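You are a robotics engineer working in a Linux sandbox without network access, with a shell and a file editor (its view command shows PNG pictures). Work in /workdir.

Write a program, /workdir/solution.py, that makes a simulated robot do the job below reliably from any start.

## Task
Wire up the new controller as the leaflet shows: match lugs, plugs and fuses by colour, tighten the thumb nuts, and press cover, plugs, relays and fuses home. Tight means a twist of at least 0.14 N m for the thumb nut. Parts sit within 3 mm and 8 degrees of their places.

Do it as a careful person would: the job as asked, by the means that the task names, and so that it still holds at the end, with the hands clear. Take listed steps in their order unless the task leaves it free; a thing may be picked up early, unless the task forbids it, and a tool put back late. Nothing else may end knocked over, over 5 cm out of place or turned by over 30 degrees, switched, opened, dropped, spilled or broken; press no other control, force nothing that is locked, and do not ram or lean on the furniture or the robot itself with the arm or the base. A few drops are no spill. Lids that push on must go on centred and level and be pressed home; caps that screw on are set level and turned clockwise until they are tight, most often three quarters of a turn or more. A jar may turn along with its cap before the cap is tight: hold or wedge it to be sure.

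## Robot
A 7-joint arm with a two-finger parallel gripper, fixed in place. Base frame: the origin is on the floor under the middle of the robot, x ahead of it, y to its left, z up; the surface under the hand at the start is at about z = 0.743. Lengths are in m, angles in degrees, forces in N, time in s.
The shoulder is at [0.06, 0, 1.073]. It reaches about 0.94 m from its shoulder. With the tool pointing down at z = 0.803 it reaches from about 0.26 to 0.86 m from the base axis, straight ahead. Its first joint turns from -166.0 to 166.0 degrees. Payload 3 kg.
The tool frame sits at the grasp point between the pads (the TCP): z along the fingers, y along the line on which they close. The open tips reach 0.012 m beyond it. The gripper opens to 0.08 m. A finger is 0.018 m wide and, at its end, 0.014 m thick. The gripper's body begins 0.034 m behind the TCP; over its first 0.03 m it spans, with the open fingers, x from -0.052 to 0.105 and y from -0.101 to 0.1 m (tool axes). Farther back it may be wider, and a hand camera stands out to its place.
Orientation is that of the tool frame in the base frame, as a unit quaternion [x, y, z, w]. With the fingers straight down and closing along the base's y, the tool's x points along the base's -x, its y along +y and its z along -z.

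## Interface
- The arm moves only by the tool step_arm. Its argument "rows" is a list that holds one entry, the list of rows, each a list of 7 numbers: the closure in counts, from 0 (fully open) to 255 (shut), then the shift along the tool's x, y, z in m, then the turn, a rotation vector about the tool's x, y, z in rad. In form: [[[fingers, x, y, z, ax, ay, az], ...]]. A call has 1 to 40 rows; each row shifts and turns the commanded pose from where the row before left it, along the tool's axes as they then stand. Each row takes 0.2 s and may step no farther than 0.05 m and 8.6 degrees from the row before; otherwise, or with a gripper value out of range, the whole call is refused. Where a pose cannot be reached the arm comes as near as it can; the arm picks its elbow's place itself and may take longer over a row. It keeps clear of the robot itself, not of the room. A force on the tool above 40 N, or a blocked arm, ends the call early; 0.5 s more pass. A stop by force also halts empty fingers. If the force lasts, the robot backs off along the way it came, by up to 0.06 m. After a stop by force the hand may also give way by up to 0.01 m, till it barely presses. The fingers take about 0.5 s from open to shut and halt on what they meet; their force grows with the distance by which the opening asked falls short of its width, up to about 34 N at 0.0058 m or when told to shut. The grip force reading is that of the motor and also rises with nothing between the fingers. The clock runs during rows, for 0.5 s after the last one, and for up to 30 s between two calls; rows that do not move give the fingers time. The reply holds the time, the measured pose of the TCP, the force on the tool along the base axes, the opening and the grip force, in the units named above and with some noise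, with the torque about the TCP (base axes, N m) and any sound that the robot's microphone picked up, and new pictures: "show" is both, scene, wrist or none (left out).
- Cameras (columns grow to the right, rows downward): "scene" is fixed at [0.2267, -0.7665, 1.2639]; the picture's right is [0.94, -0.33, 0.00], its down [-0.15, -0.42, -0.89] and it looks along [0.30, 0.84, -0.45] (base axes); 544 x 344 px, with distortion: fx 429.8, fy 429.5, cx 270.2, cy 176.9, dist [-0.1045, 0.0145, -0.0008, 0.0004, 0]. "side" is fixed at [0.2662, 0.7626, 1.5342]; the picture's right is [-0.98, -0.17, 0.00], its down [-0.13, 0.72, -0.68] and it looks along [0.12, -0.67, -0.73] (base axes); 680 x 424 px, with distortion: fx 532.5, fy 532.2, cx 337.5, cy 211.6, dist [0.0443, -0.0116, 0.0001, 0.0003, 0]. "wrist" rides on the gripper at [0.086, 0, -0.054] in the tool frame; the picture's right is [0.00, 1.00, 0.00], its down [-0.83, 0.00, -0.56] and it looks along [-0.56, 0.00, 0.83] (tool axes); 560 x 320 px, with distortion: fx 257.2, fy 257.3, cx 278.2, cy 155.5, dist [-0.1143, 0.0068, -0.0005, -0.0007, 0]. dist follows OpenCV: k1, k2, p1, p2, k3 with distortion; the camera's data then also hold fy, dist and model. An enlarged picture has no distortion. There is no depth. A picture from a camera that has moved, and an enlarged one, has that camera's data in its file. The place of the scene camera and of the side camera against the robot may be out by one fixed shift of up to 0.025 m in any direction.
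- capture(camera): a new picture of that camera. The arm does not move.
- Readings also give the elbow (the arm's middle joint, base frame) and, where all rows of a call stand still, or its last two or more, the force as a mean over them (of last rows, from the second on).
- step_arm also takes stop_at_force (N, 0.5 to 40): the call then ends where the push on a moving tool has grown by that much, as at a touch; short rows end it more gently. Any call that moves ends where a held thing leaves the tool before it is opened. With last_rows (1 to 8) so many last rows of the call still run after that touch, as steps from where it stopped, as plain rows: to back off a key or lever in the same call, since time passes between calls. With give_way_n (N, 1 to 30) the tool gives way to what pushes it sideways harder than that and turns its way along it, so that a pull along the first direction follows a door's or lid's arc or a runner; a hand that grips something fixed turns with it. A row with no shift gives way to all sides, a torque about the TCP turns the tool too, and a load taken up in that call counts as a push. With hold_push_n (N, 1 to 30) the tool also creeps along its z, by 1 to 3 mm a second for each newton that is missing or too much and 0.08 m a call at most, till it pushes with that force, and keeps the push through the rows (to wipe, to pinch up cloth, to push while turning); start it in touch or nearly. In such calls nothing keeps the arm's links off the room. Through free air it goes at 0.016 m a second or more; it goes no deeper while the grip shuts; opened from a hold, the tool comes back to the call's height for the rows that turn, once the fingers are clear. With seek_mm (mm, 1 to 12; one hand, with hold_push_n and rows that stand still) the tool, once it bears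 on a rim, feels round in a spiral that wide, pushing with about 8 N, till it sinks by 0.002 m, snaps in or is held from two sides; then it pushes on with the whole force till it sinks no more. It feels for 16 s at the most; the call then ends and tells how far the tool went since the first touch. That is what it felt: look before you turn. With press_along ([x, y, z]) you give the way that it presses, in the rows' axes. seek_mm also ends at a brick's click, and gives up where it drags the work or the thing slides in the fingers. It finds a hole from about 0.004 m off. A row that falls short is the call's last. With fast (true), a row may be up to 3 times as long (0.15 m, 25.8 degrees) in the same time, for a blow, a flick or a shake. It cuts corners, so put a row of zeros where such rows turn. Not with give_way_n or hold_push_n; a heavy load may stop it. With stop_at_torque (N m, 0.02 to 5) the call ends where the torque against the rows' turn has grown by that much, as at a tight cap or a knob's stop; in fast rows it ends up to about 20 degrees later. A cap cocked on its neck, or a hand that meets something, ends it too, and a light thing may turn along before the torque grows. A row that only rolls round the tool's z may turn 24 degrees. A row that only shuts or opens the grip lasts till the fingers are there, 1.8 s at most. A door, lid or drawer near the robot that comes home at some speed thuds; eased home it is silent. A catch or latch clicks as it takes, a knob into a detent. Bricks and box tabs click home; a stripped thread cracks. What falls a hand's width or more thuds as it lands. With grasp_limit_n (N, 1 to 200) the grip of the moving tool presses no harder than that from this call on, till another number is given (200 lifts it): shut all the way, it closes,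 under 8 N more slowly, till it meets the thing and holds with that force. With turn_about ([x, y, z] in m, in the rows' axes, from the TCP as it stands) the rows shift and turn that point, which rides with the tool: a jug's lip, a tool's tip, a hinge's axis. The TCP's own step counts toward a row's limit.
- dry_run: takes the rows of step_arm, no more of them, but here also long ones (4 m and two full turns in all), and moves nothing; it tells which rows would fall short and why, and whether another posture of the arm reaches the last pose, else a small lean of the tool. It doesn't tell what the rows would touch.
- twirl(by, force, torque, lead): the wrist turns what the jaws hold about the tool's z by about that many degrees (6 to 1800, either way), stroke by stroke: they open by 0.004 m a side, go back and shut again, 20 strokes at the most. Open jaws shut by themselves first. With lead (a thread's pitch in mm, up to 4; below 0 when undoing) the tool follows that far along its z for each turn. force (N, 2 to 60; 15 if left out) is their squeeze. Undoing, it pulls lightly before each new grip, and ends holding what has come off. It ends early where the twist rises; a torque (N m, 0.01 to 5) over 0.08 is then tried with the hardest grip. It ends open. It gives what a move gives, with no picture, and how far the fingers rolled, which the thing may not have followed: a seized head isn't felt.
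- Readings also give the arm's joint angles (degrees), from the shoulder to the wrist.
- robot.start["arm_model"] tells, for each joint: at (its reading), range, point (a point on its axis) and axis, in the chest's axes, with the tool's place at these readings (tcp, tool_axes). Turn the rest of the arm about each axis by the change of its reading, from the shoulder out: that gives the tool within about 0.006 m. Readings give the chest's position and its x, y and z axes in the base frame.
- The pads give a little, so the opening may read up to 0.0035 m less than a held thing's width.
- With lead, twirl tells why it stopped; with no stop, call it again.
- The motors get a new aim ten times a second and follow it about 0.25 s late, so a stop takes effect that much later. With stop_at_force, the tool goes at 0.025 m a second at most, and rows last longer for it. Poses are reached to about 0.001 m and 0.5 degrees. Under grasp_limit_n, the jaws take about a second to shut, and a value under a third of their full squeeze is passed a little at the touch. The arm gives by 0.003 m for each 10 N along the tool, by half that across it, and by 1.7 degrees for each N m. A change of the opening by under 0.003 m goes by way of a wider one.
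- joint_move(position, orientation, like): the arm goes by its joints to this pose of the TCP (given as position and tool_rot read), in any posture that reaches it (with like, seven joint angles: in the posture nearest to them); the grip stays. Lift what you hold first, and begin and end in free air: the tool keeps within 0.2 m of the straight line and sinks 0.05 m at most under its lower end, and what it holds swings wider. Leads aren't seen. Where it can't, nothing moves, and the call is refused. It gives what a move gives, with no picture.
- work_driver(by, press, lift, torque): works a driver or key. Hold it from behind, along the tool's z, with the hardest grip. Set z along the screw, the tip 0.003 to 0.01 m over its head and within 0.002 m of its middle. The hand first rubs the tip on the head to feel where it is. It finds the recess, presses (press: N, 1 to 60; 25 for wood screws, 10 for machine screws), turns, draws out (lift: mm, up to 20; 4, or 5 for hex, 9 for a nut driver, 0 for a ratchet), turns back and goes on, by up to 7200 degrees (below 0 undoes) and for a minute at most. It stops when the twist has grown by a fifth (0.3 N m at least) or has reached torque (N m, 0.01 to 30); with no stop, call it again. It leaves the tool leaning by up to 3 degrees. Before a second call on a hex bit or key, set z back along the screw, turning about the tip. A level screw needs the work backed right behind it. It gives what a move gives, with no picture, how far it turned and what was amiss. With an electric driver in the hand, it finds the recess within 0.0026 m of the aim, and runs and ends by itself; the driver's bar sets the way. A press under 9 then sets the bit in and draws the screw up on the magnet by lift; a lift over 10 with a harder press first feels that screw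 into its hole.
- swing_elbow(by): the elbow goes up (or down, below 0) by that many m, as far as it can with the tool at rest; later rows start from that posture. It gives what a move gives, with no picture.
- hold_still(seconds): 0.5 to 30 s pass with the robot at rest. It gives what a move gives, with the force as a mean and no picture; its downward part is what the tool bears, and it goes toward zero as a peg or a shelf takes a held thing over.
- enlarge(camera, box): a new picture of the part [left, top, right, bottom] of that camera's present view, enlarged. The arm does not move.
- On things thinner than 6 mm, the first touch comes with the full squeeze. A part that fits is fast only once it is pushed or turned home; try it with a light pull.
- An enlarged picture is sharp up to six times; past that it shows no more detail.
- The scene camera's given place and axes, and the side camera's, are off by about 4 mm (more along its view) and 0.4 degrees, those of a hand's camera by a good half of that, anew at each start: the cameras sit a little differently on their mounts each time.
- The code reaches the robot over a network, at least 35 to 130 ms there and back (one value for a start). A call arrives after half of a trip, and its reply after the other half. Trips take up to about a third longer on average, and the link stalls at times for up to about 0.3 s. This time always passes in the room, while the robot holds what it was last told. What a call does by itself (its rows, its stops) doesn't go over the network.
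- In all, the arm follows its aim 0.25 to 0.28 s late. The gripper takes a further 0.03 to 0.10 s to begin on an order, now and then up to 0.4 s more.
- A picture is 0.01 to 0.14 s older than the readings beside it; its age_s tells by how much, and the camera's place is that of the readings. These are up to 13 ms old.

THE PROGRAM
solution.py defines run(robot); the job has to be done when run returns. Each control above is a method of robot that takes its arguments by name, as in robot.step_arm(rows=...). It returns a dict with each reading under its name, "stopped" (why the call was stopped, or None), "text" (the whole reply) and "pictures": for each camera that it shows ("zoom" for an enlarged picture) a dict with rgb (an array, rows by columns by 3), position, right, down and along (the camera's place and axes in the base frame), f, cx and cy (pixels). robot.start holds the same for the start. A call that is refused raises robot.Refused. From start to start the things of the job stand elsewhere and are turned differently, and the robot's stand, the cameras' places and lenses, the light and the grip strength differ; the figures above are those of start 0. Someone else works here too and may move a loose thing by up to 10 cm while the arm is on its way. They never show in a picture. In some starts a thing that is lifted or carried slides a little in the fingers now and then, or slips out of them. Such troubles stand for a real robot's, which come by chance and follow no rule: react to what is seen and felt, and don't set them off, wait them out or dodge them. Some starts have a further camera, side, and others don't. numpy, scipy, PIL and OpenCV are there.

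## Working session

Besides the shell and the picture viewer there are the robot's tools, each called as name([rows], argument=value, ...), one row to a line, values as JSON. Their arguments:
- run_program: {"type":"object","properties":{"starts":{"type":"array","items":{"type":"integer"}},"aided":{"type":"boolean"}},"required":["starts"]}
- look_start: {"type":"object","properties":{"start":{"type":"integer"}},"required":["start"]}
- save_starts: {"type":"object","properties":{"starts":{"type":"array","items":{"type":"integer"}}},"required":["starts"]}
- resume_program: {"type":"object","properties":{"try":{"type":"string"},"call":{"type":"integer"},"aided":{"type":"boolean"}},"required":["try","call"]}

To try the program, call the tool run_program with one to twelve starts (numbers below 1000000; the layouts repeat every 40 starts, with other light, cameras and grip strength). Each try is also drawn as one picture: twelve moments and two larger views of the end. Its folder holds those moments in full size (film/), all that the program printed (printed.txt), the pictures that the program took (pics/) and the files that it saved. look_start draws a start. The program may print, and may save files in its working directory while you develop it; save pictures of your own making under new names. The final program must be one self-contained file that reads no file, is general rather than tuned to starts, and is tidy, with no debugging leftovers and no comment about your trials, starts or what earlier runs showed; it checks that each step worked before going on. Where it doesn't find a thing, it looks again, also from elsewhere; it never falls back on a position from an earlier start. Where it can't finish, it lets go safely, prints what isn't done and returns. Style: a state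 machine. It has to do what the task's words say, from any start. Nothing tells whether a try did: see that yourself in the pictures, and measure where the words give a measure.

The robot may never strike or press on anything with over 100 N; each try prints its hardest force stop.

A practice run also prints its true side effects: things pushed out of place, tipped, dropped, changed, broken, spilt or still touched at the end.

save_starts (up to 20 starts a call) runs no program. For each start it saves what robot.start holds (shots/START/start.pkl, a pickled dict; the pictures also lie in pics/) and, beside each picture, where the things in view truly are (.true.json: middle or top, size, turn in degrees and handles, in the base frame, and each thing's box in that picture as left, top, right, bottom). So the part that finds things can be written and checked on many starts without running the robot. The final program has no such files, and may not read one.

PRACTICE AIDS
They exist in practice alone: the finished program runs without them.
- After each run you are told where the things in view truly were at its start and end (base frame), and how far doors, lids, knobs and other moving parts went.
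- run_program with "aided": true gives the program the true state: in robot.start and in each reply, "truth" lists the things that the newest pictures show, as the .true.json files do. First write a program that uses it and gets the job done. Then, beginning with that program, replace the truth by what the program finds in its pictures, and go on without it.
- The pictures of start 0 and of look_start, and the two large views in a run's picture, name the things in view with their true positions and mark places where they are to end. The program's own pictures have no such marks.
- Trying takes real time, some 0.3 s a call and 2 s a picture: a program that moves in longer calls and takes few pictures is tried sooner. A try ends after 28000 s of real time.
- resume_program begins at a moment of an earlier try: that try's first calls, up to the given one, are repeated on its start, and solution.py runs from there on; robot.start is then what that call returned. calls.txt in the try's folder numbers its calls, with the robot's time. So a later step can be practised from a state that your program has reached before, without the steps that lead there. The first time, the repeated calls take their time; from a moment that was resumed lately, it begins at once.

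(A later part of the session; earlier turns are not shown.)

```bash
cd /workdir && cat src/60_job.py src/30_arm.py
```

```text
# --------------------------------------------------------------------------- the job

BENCH_TILES = [(x, y) for x in (-30, 130, 280) for y in (-260, -30, 200, 430)]


class Job:
    """The state machine. Each state is a method that does one step and gives the next state."""

    MOST_SETBACKS = 10
    MOST_MOVES = 5

    def __init__(self, robot):
        self.arm = Arm(robot)
        self.terrain = Terrain()
        self.board_guesses = rough_board_poses(self.arm)
        lugs = [Lug(colour) for colour in STUDS]
        nuts = [Nut(lug, lugs[::-1] if lug is lugs[0] else [lug]) for lug in lugs]
        self.pressed_in = ([Cover()] + [Plug(colour) for colour in PLUG_SOCKETS]
                           + [Relay(n) for n in range(len(RELAY_SOCKETS))] + [Fuse(colour) for colour in FUSE_HOLDERS])
        self.parts = lugs + nuts + self.pressed_in
        self.part = self.pose = self.wide = self.grip = self.goal = self.held = self.failed_state = None
        self.candidates, self.views, self.awkward_spots = iter(()), [], []
        self.aside, self.tries_in_hand = False, 0

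    # ---- states

    def find_board(self):
        for rough, share in self.board_guesses:
            if share > 0.6 and locate_board(self.arm, rough):
                return self.next_part
        print("The board is nowhere to be seen.")
        return self.finish

    def next_part(self):
        """Takes the first part in the leaflet's order that is not in its seat, or may have been knocked loose."""
        for part in self.pressed_in:
            if part.done and any(part.shape.depth(apply(inverse(part.seat), [spot])) < 55 for spot in self.arm.pops):
                part.done, part.is_fast, part.was_put_in = False, False, True
        self.arm.pops.clear()
        part = next((part for part in self.parts if not part.done), None)
        if part is None:
            return self.final_check
        if part.setbacks > self.MOST_SETBACKS:
            return self.finish
        self.turn_to(part)
        return self.check if part.was_put_in else self.review

    def review(self):
        """Makes sure that the parts which this one covers are still in place."""
        part = self.part
        if not self.all_home(part.relies_on):
            return self.next_part
        self.turn_to(part)
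        return self.search

    def search(self):
        """Looks closely at each thing that may be the part, until one is."""
        for rough, self.wide in self.candidates:
            self.pose, self.views = self.part.identify(self.arm, self.terrain, rough, self.wide)
            if self.pose is not None:
                self.part.last_seen = self.pose[:3, 3]
                self.terrain.survey([self.wide, *self.views], self.part.shape, self.pose)
                on_top = [other for other in self.movable_parts() if self.part.lies_under(other, self.pose, self.wide)]
                return self.set_aside(on_top[-1]) if on_top else self.plan
        raise Setback("it is nowhere to be seen")

    def plan(self):
        """Chooses a grip and a goal. A kinked wire is first drawn out straight."""
        part, planner = self.part, Planner(self.arm, self.terrain, self.part)
        if part.misses >= 2 + part.tumbles:
            return self.drag
        route = part.is_kinked and not part.times_moved and planner.best_route(self.pose, True)
        route = route or planner.best_route(self.pose, self.aside)
        if route and (route.goal.is_seat or part.times_moved < self.MOST_MOVES + part.setbacks):
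            _, self.grip, self.goal = route
            return self.approach
        self.awkward_spots.append(self.pose[:3, 3])
        neighbour = None if self.aside else self.neighbour()
        return self.drag if neighbour is None else self.set_aside(neighbour)

    def drag(self):
        """Where no grip has room: presses the fingertips on the part and draws it towards open ground."""
        arm, planner = self.arm, Planner(self.arm, self.terrain, self.part)
        way, self.part.misses = planner.way_out(self.pose), 0
        hand = planner.touch_point(self.pose, way)
        if hand is not None:
            arm.travel(lifted(hand, 12), opening=1)
            arm.touch(lifted(hand, -6), 4)
            arm.follow(shift(planner.DRAG * way) @ arm.aim, step=5, hold_push_n=7)
            self.part.last_seen = self.pose[:3, 3] + planner.DRAG * way
        raise Setback("there was no room to grip it")

    def approach(self):
        """Brings the open fingers over the part and looks at it once more."""
        arm, part = self.arm, self.part
        if not isinstance(part, Nut):
            arm.unwind(self.pose[:3, 3])
        arm.travel(lifted(self.grip.hand, 50), opening=self.grip.opening)
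        view = arm.look(part.middle(self.pose), part.field)
        if view.sees(apply(self.pose, part.blob.points)).mean() < 0.5:
            return self.pick_up
        pose, quality = fit(part.shape, self.pose, [view], (1.5, 1.5, 1, 2, 2, 3), FAR_REACHES)
        if quality < 0.45:
            raise Setback("it is no longer where it was seen")
        self.views.append(view)
        pose, _ = fit(part.shape, pose, self.views, part.slack, (1.4, 0.9, 0.6, 0.45))
        (distance, angle), moved, self.pose = gap(pose, self.pose), (pose - self.pose)[:3, 3], pose
        if (distance > 3 or angle > 6) and len(self.views) < 5:
            return self.plan
        self.grip = self.grip._replace(hand=shift(moved) @ self.grip.hand)
        return self.pick_up

    def pick_up(self):
        arm, part, grip = self.arm, self.part, self.grip
        part.failed_grips.append(grip.hand)
        part.misses += not part.is_engaged(self.pose)
        if not any(self.reach_down(grip.hand @ shift(0, nudge, 0)) for nudge in (0, 1.6, -1.6)):
            self.awkward_spots.append(self.pose[:3, 3])
            raise Setback("the fingers meet something beside it")
        arm.stay(opening=0)
        self.held, self.tries_in_hand = inverse(arm.pose) @ grip.hand @ grip.held, 0
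        self.held[1, 3] = grip.held[1, 3]
        self.check_width()
        if self.goal.is_seat and part.is_engaged(self.pose):
            self.held = min((self.held @ twin for twin in part.symmetries), key=lambda held: gap(arm.pose @ held, part.seat)[1])
            return self.put_in
        if part.tumbles and part.misses > 1 and all(gap(nest, self.pose)[0] > 6 for nest in part.nests):
            self.work_loose()
        arm.move(lifted(arm.aim, 10), lifted(arm.aim, 30), step=12)
        self.check_width()
        part.misses = 0
        return self.carry

    def carry(self):
        arm, part, goal = self.arm, self.part, self.goal
        over = lifted(part.entry(goal.pose), 8 + part.way_in[0]) if goal.is_seat else lifted(goal.pose, 22)
        arm.travel(self.hand_for(over), height=max(part.carrying_height, 75 * self.aside), step=20, **part.caution)
        self.check_width()
        self.held = part.pose_in_hand(arm, self.held)
        if goal.is_seat and not self.has_room(goal.pose @ inverse(self.held)):
            print(f"{part.name}: it has slid in the fingers")
            part.setbacks += 1
            return self.put_back
        return self.put_in if goal.is_seat else self.set_down

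    def put_back(self):
        self.goal = Goal(0.0, self.part.refuge(self.terrain, self.grip.hand @ self.grip.held), None, False)
        self.part.was_put_in = self.part.is_engaged(self.goal.pose)
        return self.carry

    def put_in(self):
        self.part.was_put_in, self.part.is_fast = True, False
        self.part.last_seen = self.part.lost_at = self.part.seat[:3, 3]
        self.part.install(self.arm, self.held)
        self.held = None
        self.arm.pops.clear()
        return self.check

    def set_down(self):
        hand = self.hand_for(self.goal.pose)
        self.arm.settle(lifted(hand, 14))
        self.arm.touch(lifted(hand, -1), 4)
        self.held, self.part.last_seen = None, self.goal.pose[:3, 3]
        self.part.times_moved += 1
        self.arm.let_go(8)
        return self.next_part

    def check(self):
        """Looks whether the part sits in its seat. If it is only near that, it is taken again from there."""
        part = self.part
        part.was_put_in = False
        if self.looks_home():
            part.done = True
            return self.next_part
        if self.pose is None:
            raise Setback("it is not seen at its seat")
        print(f"{part.name}: it is not home yet")
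        part.setbacks += 1
        part.last_seen, part.was_put_in = self.pose[:3, 3], part.is_engaged(self.pose)
        self.terrain.survey(self.views, part.shape, self.pose)
        return self.plan if part.setbacks <= self.MOST_SETBACKS else self.finish

    def recover(self):
        """After a setback: tries the seat once more, then puts the part back, then lets go of it where it is."""
        arm, part = self.arm, self.part
        if part is None:
            return self.find_board
        part.setbacks += 1
        if self.failed_state == self.recover:
            return self.next_part
        if self.held is not None:
            self.tries_in_hand += 1
            if self.holds_part() and self.failed_state == self.put_in:
                arm.move(shift(part.way_in) @ arm.pose, step=5)
                return self.put_back if self.tries_in_hand > 1 else self.carry
            part.last_seen = part.lost_at = arm.pose[:3, 3]
            part.was_put_in = part.was_put_in or norm((arm.pose - part.seat)[:2, 3]) < 30
            self.held = None
        self.let_go_safely()
        return self.next_part

    def final_check(self):
        return self.finish if self.all_home(self.pressed_in[::-1]) else self.next_part

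    def finish(self):
        with contextlib.suppress(Setback, self.arm.robot.Refused):
            if self.part:
                self.let_go_safely()
                self.arm.travel(hand_pose((80, 0, 220), 0))
        left = [part.name for part in self.parts if not part.done]
        print("Not done: " + ", ".join(left) + "." if left else "The controller is wired up.")
        return None

    # ---- helpers

    def turn_to(self, part, aside=False):
        """Makes this the part that the states work on. `aside`: it is only to be moved out of the way."""
        self.part, self.aside, self.candidates = part, aside, self.look_around(part)
        installed = [other for other in self.parts if other.done and other is not part]
        self.terrain.furnish(installed, part.lost_at)
        self.arm.scenery = [(BOARD, np.eye(4)), (TRAY, np.eye(4))] + [(p.shape, p.seat) for p in installed if not isinstance(p, Lug)]

    def set_aside(self, other):
        print(f"{self.part.name}: the {other.name} is in the way")
        other.times_in_the_way += 1
        self.turn_to(other, aside=True)
        return self.search

    def movable_parts(self):
        return [other for other in self.parts
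                if other is not self.part and other.stances and not other.done and other.times_in_the_way < 2]

    def neighbour(self):
        """Another loose part that lies close enough to this one to hinder the fingers, or None."""
        for other in self.movable_parts():
            for pose, score in sightings(other, self.wide, self.terrain):
                apart = self.part.shape.depth(apply(inverse(self.pose), [other.middle(pose)]))[0]
                if score > 0.5 and 3 < apart < 35:
                    other.last_seen = pose[:3, 3]
                    return other
        return None

    def look_around(self, part):
        """Rough poses of things that may be the part, each with its view: first where it is likeliest, then everywhere."""
        def appeal(sighting):
            spot, score = sighting[0][:3, 3], sighting[1]
            if self.aside and part.last_seen is not None:
                return score - norm(spot - part.last_seen) / 200
            return score - 0.2 * sum(norm((spot - awkward)[:2]) < 12 for awkward in self.awkward_spots[-2:])

        likely = part.likely_spots()
        for spots, yaw, lean in ((likely, 0, part.survey_lean), (likely, 70, 10), (BENCH_TILES, 0, part.survey_lean)):
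            for spot in spots:
                point = np.array([*spot, 5.0])
                try:
                    self.arm.travel(self.arm.outlook(point, yaw, lean, 320))
                except Setback:
                    continue
                view = self.arm.look(point, 420, exact=False)
                least = 0.33 if part.setbacks and spots is likely else 0.42
                found = [sighting for sighting in sightings(part, view, self.terrain)[:4] if sighting[1] > least]
                for pose, _ in sorted(found, key=appeal, reverse=True):
                    yield pose, view

    def looks_home(self):
        """Whether the part is seen in its seat, from one side or from another."""
        sights = []
        for yaw in self.part.check_yaws:
            pose, view = self.part.look_at_seat(self.arm, yaw)
            if pose is not None and self.part.is_home(pose):
                return True
            sights.append((pose, view))
        self.pose = next((pose for pose, _ in sights if pose is not None), None)
        self.wide, self.views = view, [view for _, view in sights]
        return False

    def all_home(self, parts):
        """Looks at installed parts again. One that has left its seat is to be done anew."""
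        for part in parts:
            self.turn_to(part)
            if not self.looks_home():
                part.done, part.was_put_in = False, True
                part.setbacks += 1
                return False
        return True

    def reach_down(self, hand):
        """Lowers the open fingers around the part. Tells whether they got there."""
        arm = self.arm
        clear = self.part.depth_below_top(self.grip) + 4
        if arm.pose[2, 3] < hand[2, 3] + clear:
            arm.move(at_least(arm.aim, hand[2, 3] + clear), step=8)
        arm.settle(lifted(hand, clear), step=12)
        if not arm.touch(hand, 7):
            return arm.is_at(hand)
        short = arm.pose[2, 3] - hand[2, 3]
        arm.move(lifted(arm.aim, 0.6))
        return short < 3 and arm.is_at(hand)

    def work_loose(self):
        """Rocks a part that may be wedged from side to side, while drawing it towards open ground."""
        arm, way = self.arm, Planner(self.arm, self.terrain, self.part).way_out(self.pose)
        begin, pivot = arm.pose, shift(arm.pose[:3, 3] - 60 * way)
        for count, rock in enumerate((7, -7, 9, -9, 0), 1):
            rocked = pivot @ turn(Z, rock) @ inverse(pivot) @ begin
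            arm.follow(shift(count * (1.5 * way + 0.7 * Z)) @ rocked, step=2, sweep=4, stop_at_force=36)

    def holds_part(self):
        doubt = 0 if self.goal.is_seat else self.grip.doubt
        least = max(2, self.grip.width - 3.6 - doubt * self.part.tumbles)
        return self.arm.opening == 0 and least < self.arm.width < self.grip.width + 1.6 + doubt

    def has_room(self, hand):
< truncated 100 characters >f.arm.margin(hand) > 0

    def hand_for(self, pose):
        """The hand's pose that brings the held part to this pose or, if there is no room for that, at least to its place."""
        exact, planned = pose @ inverse(self.held), pose @ inverse(self.grip.held)
        return exact if self.has_room(exact) else shift((pose - planned @ self.held)[:3, 3]) @ planned

    def check_width(self):
        if not self.holds_part():
            raise Setback("the fingers do not hold it as planned")

    def let_go_safely(self):
        """Lowers whatever is between the fingers until it bears on something, opens them and draws back."""
        arm = self.arm
        if arm.opening == 0 and arm.width > 2:
            room = -self.terrain.intrusion(self.terrain.ground, arm.pose[None], arm.width)[0]
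            arm.touch(lifted(arm.pose, 1 - room), 4, step=5)
        arm.let_go(8 if arm.opening < 20 else 0)


def run(robot):
    job = Job(robot)
    state = job.find_board
    while state:
        try:
            state = state()
        except (Setback, robot.Refused) as trouble:
            print(f"{job.part.name if job.part else 'board'}: {trouble}")
            job.failed_state, state = state, job.recover
# --------------------------------------------------------------------------- the arm

class Setback(Exception):
    """A step did not work out; the state machine decides what follows."""


def hand_pose(position, yaw, lean=0.0):
    """Fingers down, the camera on the side opposite to the heading `yaw`; a lean lifts the camera."""
    return shift(position) @ turn(Z, yaw) @ turn(Y, lean) @ DOWN


def lifted(pose, by):
    return shift(0, 0, by) @ pose


def at_least(pose, height):
    return lifted(pose, max(0.0, height - pose[2, 3]))


def trespass(pose):
    """How far the hand, at a pose in the base frame, reaches into the room that the robot keeps around itself."""
    points = apply(pose, BODY_POINTS)
    return float(np.minimum(185 - points[:, 0], 190 - np.abs(points[:, 1])).max())


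class Linkage:
    """The arm's joints, to tell beforehand how comfortably a pose is reached."""

    def __init__(self, start):
        model = start["arm_model"]
        axes, tool = np.array(start["chest axes"]), np.array(model["tool_axes"])
        chest = frame(1000 * np.array(start["chest position"]), axes[0], axes[2])
        self.points = apply(chest, 1000 * np.array(model["point"]))
        self.axes = unit(np.array(model["axis"]) @ chest[:3, :3].T)
        self.tool = chest @ frame(1000 * np.array(model["tcp"]), tool[0], tool[2])
        self.rest, self.limits = np.array(model["at"]), np.array(model["range"], float)
        self.limits[3, 1] += 20  # Close to its base, the arm swings its elbow out instead of folding further.

    def forward(self, joints):
        turns = Rotation.from_rotvec(self.axes * np.radians(joints - self.rest)[:, None]).as_matrix()
        rotation, offset, points, axes = np.eye(3), np.zeros(3), [], []
        for point, axis, step in zip(self.points, self.axes, turns):
            points.append(rotation @ point + offset)
            axes.append(rotation @ axis)
            rotation = rotation @ step
            offset = points[-1] - rotation @ point
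        tip = rotation @ self.tool[:3, 3] + offset
        return tip, rotation @ self.tool[:3, :3], np.hstack([np.cross(axes, tip - points) / 300, axes]).T

    def margin(self, pose, roll):
        """Degrees left to the nearest joint limit at this pose in the base frame; below 0 if out of reach."""
        joints = np.array([heading(pose[:3, 3]), 25.0, 0.0, 115.0, 0.0, 45.0, -roll])
        for _ in range(25):
            tip, rotation, slope = self.forward(joints)
            room = np.minimum(joints - self.limits[:, 0], self.limits[:, 1] - joints)
            error = np.r_[(pose[:3, 3] - tip) / 300, Rotation.from_matrix(pose[:3, :3] @ rotation.T).as_rotvec()]
            if norm(error) < 0.002:
                return float(min(*room, joints[3] - 24, 80 - abs(joints[4]), 60 - abs(joints[2]), 5 - trespass(pose) / 2))
            freedom = np.array([1, 1, 0.3, 1, 1, np.clip(room[5] / 30, 0.1, 1), 1])
            slope = slope * freedom
            step = np.degrees(freedom * (slope.T @ np.linalg.solve(slope @ slope.T + 1e-3 * np.eye(6), error)))
            joints += step * min(1.0, 20 / np.abs(step).max())
        return -90.0


class Arm:
    """Moves the hand and takes its pictures, in the board frame."""

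    TRAVEL_HEIGHT = 95.0
    ROW_UNITS = np.repeat([0.001, np.pi / 180], 3)

    def __init__(self, robot):
        self.robot = robot
        self.mount = Mount()
        self.linkage = Linkage(robot.start)
        self.reply = robot.start
        self.opening = 80.0
        self.scenery, self.pops, self.has_snapped = [], [], False
        self.base_aim = self.base_pose
        self.lens = robot.start["pictures"]["wrist"]
        self.camera_offsets = [self.camera_offset(View(self.lens, self.mount))]

    # ---- readings

    @property
    def base_pose(self):
        pose = shift(1000 * np.array(self.reply["position"]))
        pose[:3, :3] = Rotation.from_quat(self.reply["tool_rot"]).as_matrix()
        return pose

    @property
    def pose(self):
        return self.mount.to_work @ self.base_pose

    @property
    def aim(self):
        return self.mount.to_work @ self.base_aim

    @property
    def width(self):
        return 1000 * self.reply["width"]

    @property
    def force(self):
        return self.mount.to_work[:3, :3] @ self.reply.get("mean force", self.reply["wrist_force"])

    def bearing(self, point):
        """The heading from the robot to the point."""
        return heading(np.asarray(point)[:2] - self.mount.to_work[:2, 3])

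    def attitude(self, pose):
        """The pose's lean, as a rotation vector, and its yaw, counted the way that the wrist can go."""
        lean = unit(np.cross(-Z, pose[:3, 2])) * angle_between(-Z, pose[:3, 2])
        middle = self.bearing(pose[:3, 3]) - self.linkage.limits[6].mean()
        return lean, middle + wrap(heading(-(turn(lean, -1) @ pose)[:3, 0]) - middle)

    def margin(self, pose):
        roll = self.attitude(pose)[1] - self.bearing(pose[:3, 3])
        return self.linkage.margin(inverse(self.mount.to_work) @ pose, roll)

    def clear_of_robot(self, pose):
        outward = apply(turn(Z, self.bearing(pose[:3, 3])), X)
        return shift(1.3 * max(0.0, trespass(inverse(self.mount.to_work) @ pose)) * outward) @ pose

    # ---- moves

    def take_reply(self, reply, aim=None):
        self.reply = reply
        self.base_aim = self.base_pose if aim is None or reply["stopped"] else inverse(self.mount.to_work) @ aim
        for sound in re.findall("snap|pop", str(reply.get("heard"))):
            self.has_snapped = sound == "snap"
            self.pops += [self.pose[:3, 3]] * (sound == "pop")
        return reply["stopped"]

    def follow(self, *poses, step=48.0, sweep=8.4, opening=None, **options):
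        """Goes through the poses in straight lines. Gives the reason if the robot stopped early."""
        if opening is not None:
            self.opening = float(np.clip(opening, 0, 80))
        closure = round(255 * (1 - self.opening / 80))
        path, rows = [self.aim], []
        for begin, end in zip((self.aim, *poses), poses):
            distance, angle = gap(begin, end)
            count = int(np.ceil(max(distance / step, angle / sweep, 1)))
            for i in range(count):
                change = untwist(inverse(path[-1]) @ blend(begin, end, (i + 1) / count))
                row = np.round(change * self.ROW_UNITS, 4)
                rows.append([closure, *row.tolist()])
                path.append(path[-1] @ twist(row / self.ROW_UNITS))
        drifts = "hold_push_n" in options or "give_way_n" in options
        for first in range(0, len(rows), 40):
            part = rows[first:first + 40]
            if self.take_reply(self.robot.step_arm(rows=[part], **options), None if drifts else path[first + len(part)]):
                break
        return self.reply["stopped"]

    def move(self, *poses, **options):
        stopped = self.follow(*poses, **options)
        if stopped:
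            raise Setback(stopped)

    def stay(self, rows=1, **options):
        return self.follow(*[self.aim] * rows, **options)

    def touch(self, target, force, step=2.5):
        """Goes slowly towards the target. Tells whether it met something on the way."""
        return bool(self.follow(target, step=step, stop_at_force=force))

    def let_go(self, slack, rise=30):
        self.stay(opening=self.width + slack)
        self.move(lifted(self.aim, rise), step=10)

    def travel(self, target, height=TRAVEL_HEIGHT, **options):
        """Goes up, across and down to the target, turning the wrist the way that its range allows."""
        begin, end = at_least(self.aim, height), at_least(target, height)
        (lean0, yaw0), (lean1, yaw1) = self.attitude(begin), self.attitude(end)
        count = int(np.ceil(max(gap(begin, end)[0] / (0.98 * options.get("step", 48.0)), 1,
                                np.hypot(yaw1 - yaw0, norm(lean1 - lean0)) / (0.9 * options.get("sweep", 8.4)))))
        way = [placed(turn(lean0 + s * (lean1 - lean0), 1) @ hand_pose(0 * Z, yaw0 + s * (yaw1 - yaw0)),
                      begin[:3, 3] + s * (end[:3, 3] - begin[:3, 3])) for s in np.arange(1, count + 1) / count]
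        way[:-1] = map(self.clear_of_robot, way[:-1])
        rise = [begin] if gap(self.aim, begin)[0] > 1 else []
        sink = [target] if gap(end, target)[0] > 0.01 else []
        self.move(*rise, *way, *sink, target, **options)
        if not self.is_at(target):
            self.base_aim = self.base_pose
            self.move(target, target)
        if not self.is_at(target):
            self.base_aim = self.base_pose
            raise Setback("the arm fell short of its goal")

    def is_at(self, target):
        distance, angle = gap(self.pose, target)
        return distance < 5 and angle < 2.5

    def unwind(self, point):
        """Turns the shoulder back, high over the bench, if it has flipped into the posture with less room."""
        if abs(self.reply["joint angles"][2]) < 95:
            return
        joints = np.array([heading(apply(inverse(self.mount.to_work), point)), 0.0, 0.0, 135.0, 0.0, 45.0, 0.0])
        tip, rotation, _ = self.linkage.forward(joints)
        self.travel(self.mount.to_work @ frame(tip, rotation[:, 0], rotation[:, 2]))
        with contextlib.suppress(self.robot.Refused):
            self.take_reply(self.robot.joint_move(position=(tip / 1000).tolist(), like=joints.tolist(),
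                                                  orientation=Rotation.from_matrix(rotation).as_quat().tolist()))

    def settle(self, target, step=8):
        """Goes to the target, then takes out most of what is left between it and the measured pose."""
        self.move(target, step=step)
        for _ in range(2):
            distance, angle = gap(self.pose, target)
            if distance < 0.9 and angle < 0.8:
                return
            self.base_aim = blend(self.base_aim, self.base_pose, 0.9 if distance > 2 else 0.6)
            self.move(target)

    def press(self, direction, force, **options):
        self.stay(8, hold_push_n=force, press_along=np.round(direction @ self.aim[:3, :3], 4).tolist(), **options)

    def seek(self, direction, force):
        """Presses along the direction, feeling round for the way in."""
        self.press(direction, force, seek_mm=3)

    def is_held_back(self, direction):
        """Eases off and pulls very lightly along the direction. Tells whether what the fingers hold resists."""
        begin, push, way = self.pose, self.force @ direction, 0.0
        for _ in range(14):
            self.follow(*[shift((0.4 + 0.14 * max(push, 0)) * direction) @ self.aim] * 4)
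            push, way = self.force @ direction, (self.pose - begin)[:3, 3] @ direction
            if push < -2.5 or way > 1.5:
                break
        self.base_aim = self.base_pose
        return push < -2.5 and way < 1.5

    def roll_to(self, yaw, **options):
        """Turns the hand quickly about its own axis. Gives the reason if the robot stopped early."""
        by = self.attitude(self.aim)[1] - yaw
        steps = np.linspace(0, by, int(abs(by) / 23.5) + 2)[1:]
        return self.follow(*[self.aim @ turn(Z, angle) for angle in steps], sweep=23.9, **options)

    # ---- pictures

    def camera_offset(self, view):
        """How far the hand's place by the picture's data lies from its place by the last reading."""
        return (view.given @ inverse(CAMERA) - self.base_pose)[:3, 3]

    def viewpoint(self, point, yaw, lean, distance):
        """The hand's pose from which the camera sees the point, clear of the fingers."""
        pose = hand_pose(0 * Z, yaw, lean)
        return placed(pose, point - apply(pose @ CAMERA, distance * unit([0, -0.15, 1])))

    def outlook(self, point, yaw, lean, distance):
        """The viewpoint within reach that is most like the one asked for."""
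        turned = wrap(self.bearing(point) - yaw)
        for less, share in sorted(itertools.product((0, 13, 26, 40, 55, -15, -30), (0, 0.3, 0.6, 1)),
                                  key=lambda change: abs(change[0]) + 45 * change[1]):
            pose = self.viewpoint(point, yaw + share * turned, lean - less, distance)
            if self.margin(at_least(pose, self.TRAVEL_HEIGHT)) > 3:
                return pose
        raise Setback("no view of the place is within reach")

    def look(self, point, field, exact=True):
        """An enlarged picture, about `field` wide at the point. An exact one is taken with the arm at rest."""
        local = apply(inverse(self.pose @ CAMERA), point)
        flat = local[:2] / max(local[2], 1.0)
        k1 = 0.0 if self.lens.get("dist") is None else self.lens["dist"][0]
        middle = self.lens["f"] * flat * (1 + k1 * min(flat @ flat, 1.5)) + (self.lens["cx"], self.lens["cy"])
        size = np.array(self.lens["rgb"].shape[1::-1])
        half = size / 2 * np.clip(self.lens["f"] * field / norm(local) / size[0], 1 / 6, 1)
        middle = np.clip(middle, half, size - half)
        cut = np.rint(np.r_[middle - half, middle + half]).astype(int).tolist()
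        restless = False
        for _ in range(3):
            if exact and restless:
                self.stay()
            picture = self.robot.enlarge(camera="wrist", box=cut)["pictures"]["zoom"]
            view = View(picture, self.mount, hand_shapes(self.pose, self.width) + self.scenery)
            offset = self.camera_offset(view)
            usual = np.median(self.camera_offsets, axis=0)
            self.camera_offsets.append(offset)
            restless = norm(offset - usual) > 0.6
            if not (exact and restless):
                break
        view.given[:3, 3] -= usual if restless else (usual + offset) / 2
        view.hand = self.pose
        return view
```

```bash
cd /workdir && sed -n 100,190p src/50_kinds.py; grep -n "def follow_wire" -A60 src/27_search.py
```

```text
        pose, quality = best_fit([best, *(fit(self.shape, guess, views, LOOSE_SLACK) for guess in (best[0], closer))])
        return pose, 0.0 if self.is_sunk(pose) else min(quality, 0.25 + silhouette_scores(self, views, pose[None], 1.5)[0])

    def is_sunk(self, pose):
        """Whether the pose is impossible because it lies in the bench or in something fixed."""
        corners, middle = apply(pose, self.shape.corners), apply(pose, self.blob.corners.mean(axis=0, keepdims=True))
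        floor = 0 if PLATE.depth(corners * (1, 1, 0) - Z).max() < 0 else TABLE
        return corners[:, 2].min() < floor - 3 or min(BOARD.depth(middle), TRAY.depth(middle)) < 0

    def lies_under(self, other, pose, wide):
        return False

    # ---- moving it

    def stopovers(self, planner, pose, aside):
        """Goals on the free bench, the cheaper the more easily the part can go on to its seat from there.

        The part may be set down a little tilted, so that it tips into its stance.
        """
        goals = []
        for spot in planner.terrain.free_spots(CLEARING, 2, 38, 3):
            for stance, yaw in itertools.product(self.stances, range(0, 360, 30)):
                place = shift(spot) @ turn(Z, yaw)
                onward = planner.to_seat(planner.grips(place @ self.shape.resting(stance)))
                cost = planner.DETOUR + (0.4 * onward[0].cost if onward else 15 - 8 * stance[2, 2]) + CHANCE.uniform(0, 0.5)
                goals += [Goal(cost + 0.3 * norm(tilt), place @ self.shape.resting(turn(tilt, 1) @ stance), None, False)
                          for tilt in (0 * X, 15 * X, -15 * X, 15 * Y, -15 * Y)]
        return goals

    def refuge(self, terrain, pose):
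        """Where to put the part back if, taken from this pose, it does not go in."""
        spots = terrain.free_spots(CLEARING, 1, 38, 3) if self.tumbles else []
        return shift(spots[0]) @ self.shape.resting(pose) if spots else pose

    def depth_below_top(self, grip):
        """How far below the part's highest point the fingertips get."""
        return max(0.0, apply(grip.hand @ grip.held, self.shape.corners)[:, 2].max() - grip.hand[2, 3] + 15)

    def pose_in_hand(self, arm, held):
        """Where the part now sits between the fingers; it may have slid."""
        pads, expected = arm.pose @ shift(0, 0, 6), arm.pose @ held
        view = arm.look(self.middle(expected), self.field)

        def fitted(guess):
            return fit(self.shape, guess, [view], (1, 0.3, 1, 1.5, 3, 1), pivot=pads)

        def slid(way):
            return likeliest(self.shape, [pads @ shift(by * way) @ turn(Y, pitch) @ inverse(pads) @ expected
                                          for by in np.linspace(-14, 14, 49) for pitch in range(-56, 57, 2)], view)

        pose, quality = fitted(expected)
        across = unit(np.cross(Y, apply(inverse(pads), view.eye) - apply(inverse(pads), self.middle(expected))))
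        other, other_quality = best_fit(fitted(fitted(slid(apply(turn(Y, angle), across)))[0]) for angle in (0, 36, 72, 108, 144))
        return inverse(arm.pose) @ (other if other_quality > max(quality + 0.1, 0.55) else pose)

    # ---- putting it in

    def entry(self, pose):
        """The pose just before the part goes in."""
        return shift(self.way_in) @ pose

    def still_to_go(self, pose):
        return float((pose - self.seat)[:3, 3] @ unit(self.way_in))

    def is_engaged(self, pose):
        """Whether the part is some way into its seat."""
        aside = norm(np.cross((pose - self.seat)[:3, 3], unit(self.way_in)))
        return aside < 2.5 and self.still_to_go(pose) < norm(self.way_in) - 1

    def install(self, arm, held):
        """Presses the part into its seat until it holds against a light pull."""
        outward, arm.has_snapped = unit(self.way_in), False
        for force in (25, 28, 30):
            if force < 30 and self.is_engaged(arm.pose @ held):
                arm.press(-outward, force)
            else:
                arm.settle(self.entry(self.seat) @ inverse(held))
                arm.seek(-outward, force)
            self.is_fast = (arm.has_snapped or self.still_to_go(arm.pose @ held) < 3) and arm.is_held_back(outward)
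            if self.is_fast:
                return arm.let_go(6)
        raise Setback("it does not go in")

    def look_at_seat(self, arm, yaw=0):
        """The part's pose if it is seen at its seat, else None, and the view."""
        point = self.middle(self.seat)
        arm.travel(arm.outlook(point, yaw, -10, 150))
        view = arm.look(point, self.field)
        poses = [shift(short * unit(self.way_in) + aside * Y) @ self.seat
                 for aside in self.side_play for short in np.arange(-2, 12, 0.5)]
        pose, quality = fit(self.shape, likeliest(self.shape, poses, view), [view],
142:def follow_wire(view, colour, pose):
143-    """Points along the wire that leaves a part's tail, and the turn of the part that would uncoil the wire."""
144-    image = cv2.GaussianBlur(colour_map(view, colour), (0, 0), 1.0)
145-    bends = np.array([-40, -24, -12, -4, 4, 12, 24, 40])
146-    paths, turns, scores = apply(pose, [[(-17, 0, 0)]]), np.zeros(1), np.zeros(1)
147-    outward, best = heading(-pose[:3, 0]), (0.0, paths[0], 0.0)
148-    while len(paths[0]) < 80 and norm((paths[0, -1] - OUTLET)[:2]) > 50:
149-        paths, turns = np.repeat(paths, len(bends), axis=0), (turns[:, None] + bends).ravel()
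150-        angles = np.radians(outward + turns)
151-        tips = paths[:, -1] + 4 * np.column_stack([np.cos(angles), np.sin(angles), 0 * angles])
152-        fresh = (np.linalg.norm(paths - tips[:, None], axis=2).min(axis=1) > 3.5) & view.shows(tips)
153-        scores = (scores[:, None] - (bends / 50) ** 2).ravel() + fresh * view.sample(view.project([tips]), image)[0] - 0.35
154-        order = np.argsort(-scores)
155-        _, first = np.unique(np.rint(np.column_stack([tips[order, :2] / 2, turns[order] / 15])), axis=0, return_index=True)
156-        kept = order[np.sort(first)[:300]]
157-        paths, turns, scores = np.concatenate([paths, tips[:, None]], axis=1)[kept], turns[kept], scores[kept]
158-        if scores[0] > best[0]:
159-            best = scores[0], paths[0], turns[0]
160-    _, path, turned = best
161-    onward = heading(OUTLET - path[-1])
162-    return path, turned + wrap(onward - outward - turned) - onward
```

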